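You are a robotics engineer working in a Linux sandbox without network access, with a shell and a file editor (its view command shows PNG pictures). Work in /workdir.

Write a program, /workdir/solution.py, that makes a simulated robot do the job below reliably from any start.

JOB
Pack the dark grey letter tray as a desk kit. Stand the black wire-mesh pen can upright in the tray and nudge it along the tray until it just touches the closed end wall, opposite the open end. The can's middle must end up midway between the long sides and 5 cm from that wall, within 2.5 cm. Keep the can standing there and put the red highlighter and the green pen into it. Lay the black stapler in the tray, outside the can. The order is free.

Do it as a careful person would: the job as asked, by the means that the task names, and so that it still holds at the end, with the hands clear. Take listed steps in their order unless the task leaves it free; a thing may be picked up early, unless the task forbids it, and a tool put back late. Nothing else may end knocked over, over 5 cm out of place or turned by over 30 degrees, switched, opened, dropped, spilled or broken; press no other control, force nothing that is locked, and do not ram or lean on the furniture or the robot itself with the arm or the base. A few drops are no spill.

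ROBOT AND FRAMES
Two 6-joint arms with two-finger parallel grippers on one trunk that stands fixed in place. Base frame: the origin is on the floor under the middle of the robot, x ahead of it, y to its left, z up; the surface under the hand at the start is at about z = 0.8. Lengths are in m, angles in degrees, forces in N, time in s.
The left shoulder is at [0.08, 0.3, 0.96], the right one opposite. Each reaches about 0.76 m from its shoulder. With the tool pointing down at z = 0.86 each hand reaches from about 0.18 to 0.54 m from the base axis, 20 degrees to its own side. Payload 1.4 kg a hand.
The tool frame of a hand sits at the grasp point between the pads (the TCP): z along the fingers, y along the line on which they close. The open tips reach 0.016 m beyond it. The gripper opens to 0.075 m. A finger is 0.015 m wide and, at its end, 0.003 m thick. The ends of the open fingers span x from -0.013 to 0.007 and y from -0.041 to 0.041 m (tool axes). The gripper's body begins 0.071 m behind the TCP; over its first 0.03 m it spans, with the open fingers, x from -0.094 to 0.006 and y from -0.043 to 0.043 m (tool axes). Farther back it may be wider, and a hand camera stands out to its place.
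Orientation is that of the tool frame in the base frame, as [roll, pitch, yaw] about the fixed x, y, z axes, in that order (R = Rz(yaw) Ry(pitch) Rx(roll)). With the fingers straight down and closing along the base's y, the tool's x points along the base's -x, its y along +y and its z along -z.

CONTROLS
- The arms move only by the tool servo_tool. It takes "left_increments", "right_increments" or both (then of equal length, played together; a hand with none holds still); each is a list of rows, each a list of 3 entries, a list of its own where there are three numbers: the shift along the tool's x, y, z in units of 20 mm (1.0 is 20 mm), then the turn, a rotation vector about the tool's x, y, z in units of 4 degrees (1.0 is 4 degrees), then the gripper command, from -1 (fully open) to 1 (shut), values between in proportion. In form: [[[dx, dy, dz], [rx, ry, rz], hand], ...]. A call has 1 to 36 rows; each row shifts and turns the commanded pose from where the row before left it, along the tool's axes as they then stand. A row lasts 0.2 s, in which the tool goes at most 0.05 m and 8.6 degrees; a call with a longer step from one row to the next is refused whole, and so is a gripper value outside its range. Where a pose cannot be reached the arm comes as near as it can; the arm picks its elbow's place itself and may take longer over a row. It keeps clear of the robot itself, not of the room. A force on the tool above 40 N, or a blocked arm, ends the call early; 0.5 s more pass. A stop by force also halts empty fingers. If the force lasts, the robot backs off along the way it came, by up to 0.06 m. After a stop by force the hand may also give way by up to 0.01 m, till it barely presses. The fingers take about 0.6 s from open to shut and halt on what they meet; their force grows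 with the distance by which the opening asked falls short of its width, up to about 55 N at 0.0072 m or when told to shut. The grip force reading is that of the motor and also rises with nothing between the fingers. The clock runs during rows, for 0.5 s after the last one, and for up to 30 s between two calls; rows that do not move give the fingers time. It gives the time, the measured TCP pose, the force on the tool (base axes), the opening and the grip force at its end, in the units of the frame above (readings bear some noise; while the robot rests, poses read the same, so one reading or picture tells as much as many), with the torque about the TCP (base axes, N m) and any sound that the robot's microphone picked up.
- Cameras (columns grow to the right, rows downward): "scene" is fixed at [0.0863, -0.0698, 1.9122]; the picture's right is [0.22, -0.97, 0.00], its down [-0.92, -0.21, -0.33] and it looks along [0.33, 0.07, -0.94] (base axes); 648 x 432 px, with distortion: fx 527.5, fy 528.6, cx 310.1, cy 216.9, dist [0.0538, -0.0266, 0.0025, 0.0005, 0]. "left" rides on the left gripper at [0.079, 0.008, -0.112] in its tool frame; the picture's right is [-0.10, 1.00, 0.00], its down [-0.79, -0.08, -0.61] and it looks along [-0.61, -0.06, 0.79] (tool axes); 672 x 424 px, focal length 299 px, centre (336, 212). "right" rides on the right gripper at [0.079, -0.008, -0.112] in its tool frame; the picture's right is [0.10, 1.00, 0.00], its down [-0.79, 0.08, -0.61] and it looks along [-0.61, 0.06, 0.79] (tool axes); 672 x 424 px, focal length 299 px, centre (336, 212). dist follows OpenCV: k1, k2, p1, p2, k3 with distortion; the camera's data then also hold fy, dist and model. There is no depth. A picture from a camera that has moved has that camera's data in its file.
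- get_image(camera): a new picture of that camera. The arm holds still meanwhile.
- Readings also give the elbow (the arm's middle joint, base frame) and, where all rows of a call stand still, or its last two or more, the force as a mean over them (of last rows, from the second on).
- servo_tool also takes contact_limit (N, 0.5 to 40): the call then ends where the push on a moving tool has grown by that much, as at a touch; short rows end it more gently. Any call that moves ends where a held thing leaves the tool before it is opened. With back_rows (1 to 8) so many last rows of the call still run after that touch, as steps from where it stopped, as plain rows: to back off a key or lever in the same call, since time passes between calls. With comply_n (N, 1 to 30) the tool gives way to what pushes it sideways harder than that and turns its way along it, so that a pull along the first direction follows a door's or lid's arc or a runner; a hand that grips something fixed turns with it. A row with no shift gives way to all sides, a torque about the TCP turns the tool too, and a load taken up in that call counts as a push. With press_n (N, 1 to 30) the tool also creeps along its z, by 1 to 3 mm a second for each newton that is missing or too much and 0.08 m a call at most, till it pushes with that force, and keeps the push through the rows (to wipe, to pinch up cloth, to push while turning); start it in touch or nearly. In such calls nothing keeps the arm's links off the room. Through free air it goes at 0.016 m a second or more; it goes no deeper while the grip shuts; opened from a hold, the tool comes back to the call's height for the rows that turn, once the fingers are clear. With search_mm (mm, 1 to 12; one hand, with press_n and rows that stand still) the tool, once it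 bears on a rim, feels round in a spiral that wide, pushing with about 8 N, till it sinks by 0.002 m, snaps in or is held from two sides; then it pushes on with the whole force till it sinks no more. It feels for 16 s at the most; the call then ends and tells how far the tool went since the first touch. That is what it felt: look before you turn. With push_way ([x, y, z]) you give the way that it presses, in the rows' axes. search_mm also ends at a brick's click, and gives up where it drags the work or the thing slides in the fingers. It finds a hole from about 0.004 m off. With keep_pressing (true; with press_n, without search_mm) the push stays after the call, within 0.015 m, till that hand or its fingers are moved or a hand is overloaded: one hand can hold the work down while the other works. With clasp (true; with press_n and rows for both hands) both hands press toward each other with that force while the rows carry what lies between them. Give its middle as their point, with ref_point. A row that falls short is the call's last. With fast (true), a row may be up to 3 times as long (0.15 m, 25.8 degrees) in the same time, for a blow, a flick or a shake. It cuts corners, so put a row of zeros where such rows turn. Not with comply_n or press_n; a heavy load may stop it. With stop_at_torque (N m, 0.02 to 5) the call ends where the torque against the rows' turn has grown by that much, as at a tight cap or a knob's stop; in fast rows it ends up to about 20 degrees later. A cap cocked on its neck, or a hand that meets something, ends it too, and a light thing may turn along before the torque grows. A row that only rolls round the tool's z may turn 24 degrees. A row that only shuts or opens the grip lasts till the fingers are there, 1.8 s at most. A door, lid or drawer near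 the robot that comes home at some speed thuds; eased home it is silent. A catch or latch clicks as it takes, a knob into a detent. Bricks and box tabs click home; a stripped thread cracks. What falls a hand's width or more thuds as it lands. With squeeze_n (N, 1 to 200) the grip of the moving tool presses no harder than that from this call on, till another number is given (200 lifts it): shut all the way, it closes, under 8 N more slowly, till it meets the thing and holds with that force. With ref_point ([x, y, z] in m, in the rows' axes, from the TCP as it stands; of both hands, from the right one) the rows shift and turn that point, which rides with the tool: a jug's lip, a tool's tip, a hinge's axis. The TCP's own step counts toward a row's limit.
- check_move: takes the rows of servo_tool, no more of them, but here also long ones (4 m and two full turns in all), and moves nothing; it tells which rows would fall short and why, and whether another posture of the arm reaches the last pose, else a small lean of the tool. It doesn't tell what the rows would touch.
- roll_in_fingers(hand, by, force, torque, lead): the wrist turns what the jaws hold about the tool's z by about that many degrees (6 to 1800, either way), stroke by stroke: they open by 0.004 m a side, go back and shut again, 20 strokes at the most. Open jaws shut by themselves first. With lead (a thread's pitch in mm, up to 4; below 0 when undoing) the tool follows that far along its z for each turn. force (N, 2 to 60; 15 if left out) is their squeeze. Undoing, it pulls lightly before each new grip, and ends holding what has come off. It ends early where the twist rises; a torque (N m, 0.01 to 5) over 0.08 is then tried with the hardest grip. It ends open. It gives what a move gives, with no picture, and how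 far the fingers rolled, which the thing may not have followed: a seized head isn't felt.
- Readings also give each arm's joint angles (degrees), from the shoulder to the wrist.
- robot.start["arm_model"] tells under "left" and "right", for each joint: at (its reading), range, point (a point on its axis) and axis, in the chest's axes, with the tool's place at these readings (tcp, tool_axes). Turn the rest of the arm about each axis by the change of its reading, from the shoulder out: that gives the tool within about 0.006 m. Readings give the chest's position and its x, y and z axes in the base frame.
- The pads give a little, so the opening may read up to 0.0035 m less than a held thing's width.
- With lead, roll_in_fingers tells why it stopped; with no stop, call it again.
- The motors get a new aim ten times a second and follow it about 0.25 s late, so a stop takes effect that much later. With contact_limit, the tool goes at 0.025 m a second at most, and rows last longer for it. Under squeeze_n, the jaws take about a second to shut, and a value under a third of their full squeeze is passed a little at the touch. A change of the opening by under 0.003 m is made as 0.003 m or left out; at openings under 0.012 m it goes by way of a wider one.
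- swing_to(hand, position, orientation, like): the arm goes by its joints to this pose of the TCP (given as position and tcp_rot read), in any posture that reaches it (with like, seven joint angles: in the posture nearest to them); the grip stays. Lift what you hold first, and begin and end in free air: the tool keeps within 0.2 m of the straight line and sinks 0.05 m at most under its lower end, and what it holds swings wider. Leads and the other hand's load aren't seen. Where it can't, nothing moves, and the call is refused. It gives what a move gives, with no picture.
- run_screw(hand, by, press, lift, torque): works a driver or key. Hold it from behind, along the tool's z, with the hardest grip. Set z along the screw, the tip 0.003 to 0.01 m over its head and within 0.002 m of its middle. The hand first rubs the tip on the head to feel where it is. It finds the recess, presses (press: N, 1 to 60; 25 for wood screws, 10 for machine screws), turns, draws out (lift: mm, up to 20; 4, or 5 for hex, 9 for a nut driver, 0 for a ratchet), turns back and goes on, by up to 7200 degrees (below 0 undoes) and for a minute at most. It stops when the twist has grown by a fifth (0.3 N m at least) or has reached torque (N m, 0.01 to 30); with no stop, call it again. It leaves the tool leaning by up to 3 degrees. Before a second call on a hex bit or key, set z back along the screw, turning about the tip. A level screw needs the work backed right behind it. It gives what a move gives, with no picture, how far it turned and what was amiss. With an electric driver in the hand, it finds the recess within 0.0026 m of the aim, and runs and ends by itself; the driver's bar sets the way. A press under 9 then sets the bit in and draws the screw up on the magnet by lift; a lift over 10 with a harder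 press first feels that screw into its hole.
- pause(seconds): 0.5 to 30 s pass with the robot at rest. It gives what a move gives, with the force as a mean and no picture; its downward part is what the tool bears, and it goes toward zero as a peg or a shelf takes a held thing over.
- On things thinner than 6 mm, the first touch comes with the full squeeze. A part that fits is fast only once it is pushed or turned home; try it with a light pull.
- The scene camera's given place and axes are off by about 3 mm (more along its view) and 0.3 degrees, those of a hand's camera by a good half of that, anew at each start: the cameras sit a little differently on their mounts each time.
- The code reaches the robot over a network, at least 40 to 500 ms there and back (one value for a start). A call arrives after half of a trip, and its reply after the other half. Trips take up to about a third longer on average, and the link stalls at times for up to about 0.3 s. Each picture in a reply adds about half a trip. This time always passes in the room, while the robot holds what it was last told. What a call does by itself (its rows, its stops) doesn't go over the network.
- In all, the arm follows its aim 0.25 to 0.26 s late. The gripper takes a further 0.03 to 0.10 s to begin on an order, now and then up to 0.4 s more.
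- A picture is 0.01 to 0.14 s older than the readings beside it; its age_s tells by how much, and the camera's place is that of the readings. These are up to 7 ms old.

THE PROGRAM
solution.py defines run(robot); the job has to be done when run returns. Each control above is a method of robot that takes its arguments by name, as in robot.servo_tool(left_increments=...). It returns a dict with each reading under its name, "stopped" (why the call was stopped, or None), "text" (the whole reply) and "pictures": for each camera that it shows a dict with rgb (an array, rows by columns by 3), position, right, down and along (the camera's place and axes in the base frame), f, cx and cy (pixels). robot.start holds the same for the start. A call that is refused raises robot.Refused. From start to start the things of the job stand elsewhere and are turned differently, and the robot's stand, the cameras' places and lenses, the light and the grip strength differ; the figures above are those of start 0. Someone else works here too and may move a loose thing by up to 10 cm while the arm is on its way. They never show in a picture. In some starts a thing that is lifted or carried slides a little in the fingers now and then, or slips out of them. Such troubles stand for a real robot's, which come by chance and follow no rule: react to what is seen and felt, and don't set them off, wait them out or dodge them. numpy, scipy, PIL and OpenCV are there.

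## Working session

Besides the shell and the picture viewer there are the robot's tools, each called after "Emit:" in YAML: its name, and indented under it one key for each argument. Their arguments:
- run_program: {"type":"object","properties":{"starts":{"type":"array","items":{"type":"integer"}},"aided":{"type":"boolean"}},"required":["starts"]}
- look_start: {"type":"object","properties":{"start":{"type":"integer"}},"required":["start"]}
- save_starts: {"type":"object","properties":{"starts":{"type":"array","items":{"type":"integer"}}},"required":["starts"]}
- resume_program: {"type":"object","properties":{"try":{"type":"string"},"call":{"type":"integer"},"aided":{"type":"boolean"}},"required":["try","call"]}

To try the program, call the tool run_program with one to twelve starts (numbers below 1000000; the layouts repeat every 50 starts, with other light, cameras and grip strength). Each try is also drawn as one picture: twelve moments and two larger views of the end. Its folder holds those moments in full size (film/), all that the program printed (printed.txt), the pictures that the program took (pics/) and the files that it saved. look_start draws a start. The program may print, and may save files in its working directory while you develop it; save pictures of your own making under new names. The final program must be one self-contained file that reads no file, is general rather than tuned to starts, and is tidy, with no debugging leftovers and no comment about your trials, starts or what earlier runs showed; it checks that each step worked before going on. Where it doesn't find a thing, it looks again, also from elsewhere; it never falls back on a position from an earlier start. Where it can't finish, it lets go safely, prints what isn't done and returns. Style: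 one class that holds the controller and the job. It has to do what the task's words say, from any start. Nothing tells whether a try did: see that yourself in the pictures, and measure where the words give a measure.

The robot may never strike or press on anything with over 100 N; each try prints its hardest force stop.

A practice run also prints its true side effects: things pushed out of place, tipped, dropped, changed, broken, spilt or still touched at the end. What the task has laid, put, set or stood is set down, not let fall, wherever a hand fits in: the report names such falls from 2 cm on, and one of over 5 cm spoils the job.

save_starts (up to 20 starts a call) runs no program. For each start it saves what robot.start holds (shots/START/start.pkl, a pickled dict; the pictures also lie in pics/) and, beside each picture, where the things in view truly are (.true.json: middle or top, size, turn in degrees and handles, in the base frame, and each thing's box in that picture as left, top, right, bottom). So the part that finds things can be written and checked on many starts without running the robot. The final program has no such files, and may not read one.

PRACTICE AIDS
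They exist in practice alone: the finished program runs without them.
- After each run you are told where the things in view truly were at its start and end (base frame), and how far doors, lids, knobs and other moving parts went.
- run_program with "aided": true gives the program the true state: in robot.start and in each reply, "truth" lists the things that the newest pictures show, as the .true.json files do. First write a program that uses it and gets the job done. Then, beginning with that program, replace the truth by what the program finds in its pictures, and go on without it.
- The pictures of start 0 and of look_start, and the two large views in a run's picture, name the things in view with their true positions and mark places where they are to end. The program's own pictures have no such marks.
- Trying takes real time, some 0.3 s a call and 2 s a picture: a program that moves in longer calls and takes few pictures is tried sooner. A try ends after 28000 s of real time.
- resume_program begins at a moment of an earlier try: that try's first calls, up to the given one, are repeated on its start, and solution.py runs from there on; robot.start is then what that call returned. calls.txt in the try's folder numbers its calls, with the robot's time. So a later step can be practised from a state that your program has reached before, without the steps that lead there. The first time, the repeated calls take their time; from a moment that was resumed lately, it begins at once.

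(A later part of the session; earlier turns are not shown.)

```bash
cd /workdir && ls && wc -l src/* && cat src/a_head.py src/b_motion.py
```

```text
dev
pics
runs
shots
solution.py
src
src_mid
src_v1
src_v2
start0
v
  128 src/a_head.py
  295 src/b_motion.py
  427 src/c_vision.py
  327 src/d_job.py
  121 src/e_tail.py
 1298 total
"""Packs a letter tray as a desk kit: pen can against the closed end, two pens in the can, stapler beside it.

The job runs as a loop: look at the table, do the first step that is still open, look again.
Poses are 4 x 4 matrices in the base frame, lengths are in m and angles in degrees. A thing's frame
lies under its middle, with x along it (for the tray: toward the closed end). An arm's angles are
azimuth, shoulder, elbow, wrist pitch, wrist swing and roll.
"""
from collections import Counter
from types import SimpleNamespace as Record

import cv2
import numpy as np
from numpy.linalg import inv, norm
from scipy.optimize import least_squares
from scipy.spatial.transform import Rotation

TABLE = 0.8
TRAY_FLOOR, TRAY_HEIGHT = 0.004, 0.072
TRAY_OUTSIDE, TRAY_INSIDE = np.array([0.17, 0.125]), np.array([0.1625, 0.1175])
CAN_RADIUS, CAN_BORE, CAN_HEIGHT, CAN_FLOOR = 0.04, 0.036, 0.098, 0.003
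CAN_AT_WALL = TRAY_INSIDE[0] - CAN_RADIUS
SIZES = {'highlighter': (0.122, 0.017, 0.017), 'pen': (0.142, 0.01, 0.01), 'stapler': (0.15, 0.038, 0.058)}
PENS = ('highlighter', 'pen')
STEPS = ('can', 'nudge', 'stapler', 'highlighter', 'pen')

# Per thing: the opening to come down with, the opening to let go with, the squeeze (N), the lift, and the least
# slide in the fingers that the hand camera tells apart from its own error.
HANDLING = {
    'can': Record(opening=0.052, release=0.036, squeeze=35, lift=0.09, slide=0.003),
    'highlighter': Record(opening=0.042, release=0.036, squeeze=25, lift=0.07, slide=0.014),
    'pen': Record(opening=0.036, release=0.03, squeeze=25, lift=0.07, slide=0.016),
    'stapler': Record(opening=0.07, release=0.058, squeeze=45, lift=0.09, slide=0.025),
}

FULL_OPENING, FINGERTIP = 0.075, 0.016
SHOULDER_AHEAD, ELBOW_STRAIGHT, WRIST_LENGTH, WRIST_TO_TCP = 0.02, 13.8, 0.0741, (0.0445, 0, 0.166)
LOWEST = np.array([-100, -80, ELBOW_STRAIGHT, -86, -86, -116])
HIGHEST = np.array([100, 110, 165, 86, 86, 116])
OFFSET_SPREAD = np.array([1.2, 1.0, 1.4, 2.4, 2.2, 3.2])
OFFSET_DRIFT = np.array([0.5, 0.5, 0.6, 0.8, 0.8, 1.0])
POSTURE_WEIGHTS = np.array([1, 1, 1, 0.6, 0.6, 0.4])
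UNFIT = 11
WORKPLACE, NEAR = np.array([0.48, 0, TABLE]), 0.025
RUN_UP, OVERSHOOT = 0.016, 0.005
DOWN = np.diag([-1., 1, -1, 1])
DARK, BLACK, RED, GREEN = range(4)

# Per thing: the colour map, its level and the height at which a core of some radius is filled with that level, the
# steps of a search in place and turn, and the scores from which a fit counts where it was expected and elsewhere.
LOOKS = {
    'tray': Record(colour=DARK, level=0.55, height=0.03, core=0.11, fill=0.3, step=0.014, turn=6, sure=0.3, found=0.35),
    'can': Record(colour=BLACK, level=0.6, height=0.004, core=0.016, fill=0.9, step=0.004, turn=360, sure=0.22, found=0.3),
    'stapler': Record(colour=BLACK, level=0.6, height=0.03, core=0.008, fill=0.9, step=0.007, turn=8, sure=0.26, found=0.5),
    'highlighter': Record(colour=RED, level=0.65, height=0.008, core=0, fill=0.9, step=0.004, turn=8, sure=0.35, found=0.45),
    'pen': Record(colour=GREEN, level=0.7, height=0.005, core=0, fill=0.9, step=0.004, turn=6, sure=0.3, found=0.45),
}
FALLEN_CAN = Record(colour=BLACK, level=0.6, height=CAN_RADIUS, core=0.035, fill=0.25, step=0.006, turn=9)


def pose(x=0., y=0., z=0., yaw=0., pitch=0., roll=0.):
    """Poses with R = Rz(yaw) Ry(pitch) Rx(roll); the arguments broadcast."""
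    x, y, z, *angles = np.broadcast_arrays(x, y, z, yaw, pitch, roll)
    (ca, cb, cc), (sa, sb, sc) = np.cos(np.radians(angles)), np.sin(np.radians(angles))
    zero = np.zeros(x.shape)
    return np.stack([ca * cb, ca * sb * sc - sa * cc, ca * sb * cc + sa * sc, x,
                     sa * cb, sa * sb * sc + ca * cc, sa * sb * cc - ca * sc, y,
                     -sb, cb * sc, cb * cc, z, zero, zero, zero, zero + 1], -1).reshape(x.shape + (4, 4))


def apply(poses, points):
    """Points (M x 3) carried by each of the poses."""
    return np.asarray(points) @ np.swapaxes(poses[..., :3, :3], -1, -2) + poses[..., None, :3, 3]


def spot(poses):
    """The position part of poses."""
    return poses[..., :3, 3]


def shift(vectors):
    """Poses that only translate."""
    return pose(*np.moveaxis(np.asarray(vectors, float), -1, 0))


def displaced(frame, changes):
    """A frame shifted by x, y and z and turned about the vertical, for each row of changes."""
    return shift(spot(frame) + changes[..., :3]) @ pose(yaw=changes[..., 3]) @ shift(-spot(frame)) @ frame


def upright(frames):
    return frames[..., 2, 2] > 0.8


def bearing(vectors):
    """The direction of vectors about the vertical."""
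    return np.degrees(np.arctan2(vectors[..., 1], vectors[..., 0]))


def grid(*axes):
    """All combinations of the given values, as one flat array per axis."""
    return [axis.ravel() for axis in np.meshgrid(*axes, indexing='ij')]


def circle(radius, height, count):
    """Points on a level circle."""
    angle = np.arange(count) * 2 * np.pi / count
    return np.c_[radius * np.cos(angle), radius * np.sin(angle), np.full(count, height)]


class DeskKit:
    """The controller of both arms and the job that they do."""

    def __init__(self, robot):
        self.robot = robot
        self.reading = robot.start
        self.random = np.random.default_rng(0)
        self.outlines = self.make_outlines()
        self.things = {}
        self.scores = {}
        self.ruled_out = []
        self.close_ups = []
        self.done = set()
        self.tries = Counter()
        self.front = None
        self.clutter = np.ones((120, 140))
        self.can_stands = None
        self.arms = [self.make_arm('left', 1), self.make_arm('right', -1)]

    # ------------------------------------------------------------------ kinematics

    def make_arm(self, name, side):
        """An arm's measures and running state. `offset` is its true angles less its read ones."""
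        points = np.array(self.robot.start['arm_model'][name]['point'])
        arm = Record(name=name, side=side, root=self.robot.start['chest position'] + points[0] * [1, 1, 0],
                     upper=norm(points[3] - points[2]), fore=norm(points[4] - points[3]),
                     offset=np.zeros(6), doubt=np.diag(OFFSET_SPREAD ** 2), sighted=None,
                     slack=np.zeros(6), lag=np.zeros(6), width=FULL_OPENING, load=None,
                     rest=np.array([55. * side, -20, 110, 60, 0, 0]))
        arm.aim = self.read_tool(arm)
        arm.angles = self.measure(arm)
        return arm

    def read_tool(self, arm):
        return pose(*self.reading[arm.name + '_position'], *self.reading[arm.name + '_tcp_rot'][::-1])

    def measure(self, arm):
        """The arm's true angles by the last reading."""
        return self.inverse(arm, self.read_tool(arm)) + arm.offset

    @staticmethod
    def chain(arm, angles):
        """The shoulder, the elbow, the wrist's pitch joint and the wrist's centre."""
        azimuth, shoulder, elbow, pitch = np.radians(np.moveaxis(angles, -1, 0)[:4])
        slopes = [np.pi / 2 + 0 * shoulder, shoulder, shoulder + elbow - np.radians(ELBOW_STRAIGHT),
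                  shoulder + elbow + pitch]
        links = [length * np.stack([np.sin(slope) * np.cos(azimuth), np.sin(slope) * np.sin(azimuth), np.cos(slope)], -1)
                 for length, slope in zip((SHOULDER_AHEAD, arm.upper, arm.fore, WRIST_LENGTH), slopes)]
        return arm.root + np.cumsum(links, 0)

    def forward(self, arm, angles):
        azimuth, shoulder, elbow, pitch, swing, roll = np.moveaxis(angles, -1, 0)
        wrist = pose(*np.moveaxis(self.chain(arm, angles)[-1], -1, 0), azimuth, shoulder + elbow + pitch - 180, swing)
        return wrist @ DOWN @ pose(yaw=roll) @ pose(*WRIST_TO_TCP)

    @staticmethod
    def solve(arm, tools):
        """The angles for tool poses, and the leeway: the degrees left to a joint's end or the mm left to full stretch."""
        axes = tools[..., :3, :3]
        wrist = spot(tools) - axes @ WRIST_TO_TCP - arm.root
        azimuth = np.arctan2(wrist[..., 1], wrist[..., 0])
        cos, sin = np.cos(azimuth), np.sin(azimuth)
        along = axes[..., 2]
        tilt = np.arctan2(along[..., 0] * cos + along[..., 1] * sin, -along[..., 2])
        swing = np.arcsin(np.clip(along[..., 1] * cos - along[..., 0] * sin, -1, 1))
        back = -np.stack([np.cos(tilt) * cos, np.cos(tilt) * sin, np.sin(tilt)], -1)
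        roll = np.arctan2(-(back * axes[..., 1]).sum(-1), (back * axes[..., 0]).sum(-1))
        out = norm(wrist[..., :2], axis=-1) - SHOULDER_AHEAD - WRIST_LENGTH * np.sin(tilt)
        up = wrist[..., 2] + WRIST_LENGTH * np.cos(tilt)
        bend = np.arccos(np.clip((out ** 2 + up ** 2 - arm.upper ** 2 - arm.fore ** 2) / (2 * arm.upper * arm.fore), -1, 1))
        shoulder = np.arctan2(out, up) - np.arctan2(arm.fore * np.sin(bend), arm.upper + arm.fore * np.cos(bend))
        elbow = bend + np.radians(ELBOW_STRAIGHT)
        angles = np.degrees(np.stack([azimuth, shoulder, elbow, np.pi - tilt - shoulder - elbow, swing, roll], -1))
        room = np.minimum(angles - np.maximum(arm.offset, 0) - LOWEST, HIGHEST + np.minimum(arm.offset, 0) - angles)
        return angles, np.minimum(room.min(-1), 1000 * (arm.upper + arm.fore - np.hypot(out, up)) - 2.5)

    def inverse(self, arm, tools):
        return self.solve(arm, tools)[0]

    def leeway(self, arm, tools):
        return self.solve(arm, tools)[1]

    # ------------------------------------------------------------------ motion

    def command(self, arm, rows, **options):
        """Plays rows of (shift, turn) with the arm's present opening; raises if the robot stops them."""
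        grip = float(np.clip(1 - 2 * arm.width / FULL_OPENING, -1, 1))
        rows = [[list(step / 0.02), list(turn / 4), grip] for step, turn in rows]
        for first in range(0, len(rows), 36):
            self.reading = self.robot.servo_tool(**{arm.name + '_increments': rows[first:first + 36]}, **options)
            stop = self.reading['stopped']
            if stop:
                arm.aim, arm.angles = self.read_tool(arm), self.measure(arm)
                arm.slack, arm.lag = np.zeros(6), np.zeros(6)
                if arm.load and 'left the tool' in stop:
                    self.unload(arm)
                raise RuntimeError('the %s arm was stopped: %s' % (arm.name, stop[:120]))

    def follow(self, arm, path, pace, touching=False):
        """Moves along a path of true angles, leading each joint by its dead band and by how it lagged last time."""
        path = np.vstack([arm.angles, np.clip(path, LOWEST + arm.offset, HIGHEST + arm.offset)])
        tools = self.forward(arm, path)
        steps = inv(tools[:-1]) @ tools[1:]
        turns = np.degrees(Rotation.from_matrix(steps[:, :3, :3]).magnitude())
        progress = np.r_[0, np.cumsum(np.maximum(norm(spot(steps), axis=1) / pace, turns / 5) + 1e-9)]
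        share = np.linspace(0, 1, int(1.2 * progress[-1]) + 3)[1:]
        eased = (share - 0.1 * np.sin(2 * np.pi * share)) * progress[-1]
        rows = []
        for angles in np.stack([np.interp(eased, progress, joint) for joint in path.T], -1):
            arm.slack = np.clip(arm.slack + (angles - arm.angles) / 0.12, -1, 1)
            arm.lag = arm.lag * np.exp(-norm((angles - arm.angles) * POSTURE_WEIGHTS) / 120)
            dead_band = np.array([0.2, np.interp(angles[1], [-20, 60], [0.35, 0.95]), 0.45, 0.4, 0.2, 0.15])
            aim = self.forward(arm, angles - arm.offset + arm.lag + dead_band * arm.slack)
            step = inv(arm.aim) @ aim
            turn = Rotation.from_matrix(step[:3, :3]).as_rotvec()
            parts = int(max(norm(spot(step)) / 0.048, np.degrees(norm(turn)) / 8.3)) + 1
            rows += [(Rotation.from_rotvec(-turn * part / parts).apply(spot(step) / parts), np.degrees(turn) / parts)
                     for part in range(parts)]
            arm.aim, arm.angles = aim, angles
        self.command(arm, rows)
        if not touching:
            found = self.measure(arm)
            arm.lag, arm.angles = np.clip(arm.lag + arm.angles - found, -4, 4), found

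    def slide(self, arm, tools, pace=0.012, touching=False):
        """Moves through tool poses that lie close together, fading out how far the hand is off the first."""
        path = self.inverse(arm, tools)
        self.follow(arm, path + np.outer(np.linspace(1, 0, len(path)), arm.angles - path[0]), pace, touching)

    def travel(self, arm, goal):
        """Goes to the given angles by the clearest of a number of paths: raised, swung early or late, or bowed."""
        span = goal - arm.angles
        share = np.linspace(0, 1, int(np.abs(span * POSTURE_WEIGHTS).max() / 1.5) + 12)
        ends = self.clearance(arm, np.array([arm.angles, goal]))
        allowed = np.minimum(0.035, np.minimum(ends[0] + 0.15 * share, ends[1] + 0.15 * (1 - share)))
        shapes = np.outer([0, 2, 4, 7, 10, 14, 20], [0, -1, 0, 0.5, 0, 0, 0])
        options = []
        for spread in (0.5, 1, 1, 0.6, 0.4, 0.3, 0):
            bows, delays = shapes[:, :6], shapes[:, 6].clip(-0.9, 0.9)
            warp = np.multiply.outer(np.outer(delays, np.minimum(share, 1 - share)), [-1, 1, 1, 1, 1, 1])
            bow = np.minimum(1, 1.5 * np.sin(np.pi * share))[:, None] * bows[:, None]
            paths = np.clip(arm.angles + (share[:, None] + warp) * span + bow, LOWEST + arm.offset, HIGHEST + arm.offset)
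            lack = (allowed - self.clearance(arm, paths.reshape(-1, 6)).reshape(len(shapes), -1)).max(1)
            options += zip(np.maximum(lack, 0) / 0.001 + norm(bows, axis=1) / 5 + np.abs(delays), lack, paths, shapes)
            _, lack, path, shape = min(options, key=lambda option: option[0])
            if lack < 0.004:
                break
            shapes = self.random.normal(shape, spread * np.array([8, 10, 14, 12, 6, 0, 0.7]), (50, 7))
        if lack > 0.02:
            raise RuntimeError('no clear way for the %s arm' % arm.name)
        self.follow(arm, path, 0.02 if arm.load else 0.03)

    def jaws(self, arm, width, **options):
        """Sets the opening and returns what it reads then."""
        arm.width = width
        self.command(arm, [(np.zeros(3), np.zeros(3))] * 2, **options)
        return self.reading[arm.name + '_opening']

    def ascent(self, arm, tools, way, give, shares):
        """Poses along `way` from the tools; `give` leans and draws in the far end so that it stays in reach."""
        shares = np.reshape(shares, (-1,) + (1,) * (tools.ndim - 2))
        pivot = shift(spot(tools)) @ pose(yaw=bearing(spot(tools) - arm.root))
        lean = pose(x=-0.0015 * give * shares ** 2, pitch=-give * shares ** 2)
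        return shift(shares[..., None] * way) @ pivot @ lean @ inv(pivot) @ tools

    def way_out(self, arm, tool, way):
        """The straightest reachable run of poses from the tool pose along `way`."""
        runs = [self.ascent(arm, tool, np.asarray(way), give, np.linspace(0, 1, 16)) for give in (0, 3, 6, 10, 15, 22, 30)]
        return max(runs, key=lambda run: np.minimum(self.leeway(arm, run), 3).sum())

    def withdraw(self, arm, way):
        self.slide(arm, self.way_out(arm, self.forward(arm, arm.angles), way), 0.015)

    def rise(self, arm):
        """Lifts the fingers and their load above the things on the table."""
        tool = self.forward(arm, arm.angles)
        lowest = spot(tool)[2] - FINGERTIP
        if arm.load:
            lowest = min(lowest, apply(tool @ inv(arm.load.grasp), self.balls(arm.load.name)[0])[:, 2].min())
        if lowest < TABLE + 0.115:
            self.withdraw(arm, [0, 0, TABLE + 0.14 - lowest])

    def park(self, arm):
        """Folds the arm away to its side."""
        if np.abs(arm.angles - arm.rest).max() > 10:
            self.rise(arm)
            self.travel(arm, arm.rest)

    # ------------------------------------------------------------------ room and clearance

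    @staticmethod
    def finger_points(widths, count):
        """Points on the edges and backs of both fingers, in the tool frame, for each opening."""
        depth = FINGERTIP - 0.068 * np.linspace(0, 1, count) ** 1.3
        stations = [-0.052, -0.04, -0.018, FINGERTIP]
        slant = np.interp(depth, stations, [-0.094, -0.065, -0.04, -0.006])
        thick = np.interp(depth, stations, [0.027, 0.027, 0.011, 0.003])
        finger = np.vstack([np.c_[0.006 + across * (slant - 0.006), out * thick, depth]
                            for across, out in ((0, 0), (0, 1), (0.5, 1), (1, 0.7), (1, 0))])
        finger = finger + np.multiply.outer(widths, [0, 0.5, 0])[..., None, :]
        return np.concatenate([finger, finger * [1, -1, 1]], -2)

    def arm_parts(self, arm, angles):
        """Groups of balls (centres, radius) that cover the arm up to the roots of the fingers."""
        tools, (shoulder, elbow, wrist, centre) = self.forward(arm, angles), self.chain(arm, angles)
        share = np.linspace(0, 1, 5)[:, None]
        body = np.stack(grid([-0.076, -0.044, -0.012], [-0.028, 0, 0.028], [-0.078]), -1)
        return [(apply(tools, body), 0.023),
                (apply(tools, [[-0.0445, 0, -0.11], [-0.0445, 0, -0.14]]), 0.035),
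                (apply(tools, [[x, 0.008 * arm.side, -0.118] for x in (0, 0.017, 0.034, 0.051, 0.068)]), 0.009),
                (apply(tools, [[0.085, 0.008 * arm.side, -0.118]]), 0.018)] + [
            (start[..., None, :] + share * (end - start)[..., None, :], 0.045)
            for start, end in ((centre, wrist), (wrist, elbow), (elbow, shoulder))]

    @staticmethod
    def balls(name):
        """Centres and radius of balls that stand for a carried thing."""
        if name == 'can':
            return np.vstack([circle(CAN_RADIUS - 0.004, z, 14) for z in (0.004, 0.05, CAN_HEIGHT - 0.004)]), 0.004
        length, width, height = SIZES[name]
        x, z = grid(np.linspace(width - length, length - width, 12) / 2, np.unique([width / 2, height - width / 2]))
        return np.c_[x, 0 * x, z], width / 2

    def obstacles(self):
        """Boxes (name, frame, half size): the things, the robot's stand, and the sides where other gear may stand."""
        boxes = []

        def add(name, frame, low, high):
            boxes.append((name, frame @ shift(np.add(low, high) / 2), np.abs(np.subtract(high, low)) / 2))

        add('stand', np.eye(4), (-0.3, -0.42, 0), (0.14, 0.42, 0.895))
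        add('stand', np.eye(4), (-0.1, -0.06, 0), (0.06, 0.06, 2))
        left, right, back = 0.15, -0.15, 0.7
        for name, frame in self.things.items():
            if name in SIZES and not (name in PENS and name in self.done):
                add(name, frame, np.multiply(SIZES[name], [-0.5, -0.5, 0]), np.multiply(SIZES[name], [0.5, 0.5, 1]))
            reach = np.stack(grid([-1, 1], [-1, 1], [0]), -1) * ([*TRAY_OUTSIDE, 0] if name == 'tray' else 0.05)
            x, y, _ = apply(frame, reach).T
            left, right, back = max(left, y.max()), min(right, y.min()), max(back, x.max())
        if 'tray' in self.things:
            tray, (x, y), (inner_x, inner_y) = self.things['tray'], TRAY_OUTSIDE, TRAY_INSIDE
            add('floor', tray, (-x, -y, 0), (x, y, TRAY_FLOOR))
            add('tray', tray, (inner_x, -y, 0), (x, y, TRAY_HEIGHT))
            add('tray', tray, (-x, -y, 0), (-inner_x, y, 0.024))
            for side in (-1, 1):
                add('tray', tray, (-x, side * inner_y, 0), (x, side * y, TRAY_HEIGHT))
                add('tray', tray, (-x, side * (y - 0.035), 0), (-inner_x, side * y, TRAY_HEIGHT))
        add('gear', np.eye(4), (0.48, max(left + 0.03, 0.32), 0), (2, 2, 2))
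        add('gear', np.eye(4), (0.68, left + 0.02, 0), (2, 2, TABLE + 0.2))
        add('gear', np.eye(4), (0.56, -2, 0), (2, right - 0.04, TABLE + 0.13))
        add('gear', np.eye(4), (back + 0.05, -2, 0), (2, 2, 2))
        return boxes

    def distance(self, points, skip=()):
        """The distance of points from everything on the table and from the table itself."""
        points = points.astype(np.float32)
        gap = points[..., 2] - (-1 if 'table' in skip else TABLE)
        for name, frame, half in self.obstacles():
            if name not in skip:
                beyond = np.abs(apply(inv(frame).astype(np.float32), points)) - half.astype(np.float32)
                outside = np.maximum(beyond, 0) ** 2
                inside = np.minimum(np.maximum(np.maximum(beyond[..., 0], beyond[..., 1]), beyond[..., 2]), 0)
                gap = np.minimum(gap, np.sqrt(outside[..., 0] + outside[..., 1] + outside[..., 2]) + inside)
        if 'can' in self.things and 'can' not in skip:
            x, y, z = np.moveaxis(apply(inv(self.things['can']), points), -1, 0)
            aside = np.hypot(x, y) - CAN_RADIUS + 0.0015
            aside = np.where(z < CAN_FLOOR, np.maximum(aside, 0), np.abs(aside))
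            above = np.maximum(np.abs(z - CAN_HEIGHT / 2) - CAN_HEIGHT / 2, 0)
            gap = np.minimum(gap, np.hypot(aside, above) - 0.0015)
            if self.done & set(PENS) and 'pens' not in skip:
                gap = np.minimum(gap, np.hypot(aside, np.maximum(z - CAN_HEIGHT - 0.025, 0)) - 0.015)
        return gap

    def clearance(self, arm, angles, width=None, load=None, touch=()):
        """The least gap around the arm and its load. The fingers and the load may meet what `touch` names."""
        load = load or arm.load
        held = (load.name,) if load else ()
        tools = self.forward(arm, angles)
        fingers = apply(tools, self.finger_points(arm.width if width is None else width, 8))
        gap = self.distance(fingers, held + touch).min(-1)
        parts = self.arm_parts(arm, angles)
        centres = np.concatenate([part for part, _ in parts], -2)[..., :-2, :]
        radii = np.concatenate([np.full(part.shape[-2], radius) for part, radius in parts])[:-2]
        other = next(other for other in self.arms if other is not arm)
        around = np.minimum(self.distance(centres, held), np.hypot(
            np.maximum(self.from_clutter(centres), 0), np.maximum(centres[..., 2] - TABLE - 0.03, 0)))
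        around = np.minimum(around, norm(centres - self.chain(other, other.angles)[-1], axis=-1) - 0.17)
        around = np.minimum(around, norm(centres - arm.root, axis=-1) - 0.06)
        gap = np.minimum(gap, (around - radii).min(-1))
        if load:
            centres, radius = self.balls(load.name)
            gap = np.minimum(gap, self.distance(apply(tools @ inv(load.grasp), centres), held + touch).min(-1) - radius)
        return gap

    def rate(self, arm, tools, width, touch, name=None, grasps=None, way=(0, 0, 0.08)):
        """The cost of working at each tool pose (over UNFIT where it can't be done), with `name` held by `grasps`."""
        shape = tools.shape[:-2]
        tools = tools.reshape(-1, 4, 4)
        way = np.broadcast_to(way, shape + (3,)).reshape(-1, 3)
        angles, room = self.solve(arm, tools)
        cost = np.full(len(tools), np.inf)
        for chunk in np.array_split(np.flatnonzero(room > 0), np.count_nonzero(room > 0) // 1000 + 1):
            if not len(chunk):
                continue
            above = np.max([np.minimum(self.leeway(arm, self.ascent(arm, tools[chunk], way[chunk], give, 1.)[0]), 5)
                            - give / 2 for give in (0, 6, 15)], 0)
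            load = name and Record(name=name, grasp=np.broadcast_to(grasps, shape + (4, 4)).reshape(-1, 4, 4)[chunk])
            gap = self.clearance(arm, angles[chunk], np.broadcast_to(width, shape).ravel()[chunk], load, touch)
            strain = (np.maximum(1 - room[chunk] / 12, 0) ** 2 + np.maximum(1 - above / 5, 0) ** 2 / 4
                      + (angles[chunk, 4] / 100) ** 2 + (angles[chunk, 5] / 250) ** 2)
            squeeze = 5 * np.maximum(1 - gap / 0.024, 0) ** 2 + 2000 * np.maximum(0.004 - gap, 0)
            cost[chunk] = np.where(above > -10, strain + squeeze, np.inf)
        return cost.reshape(shape)
```

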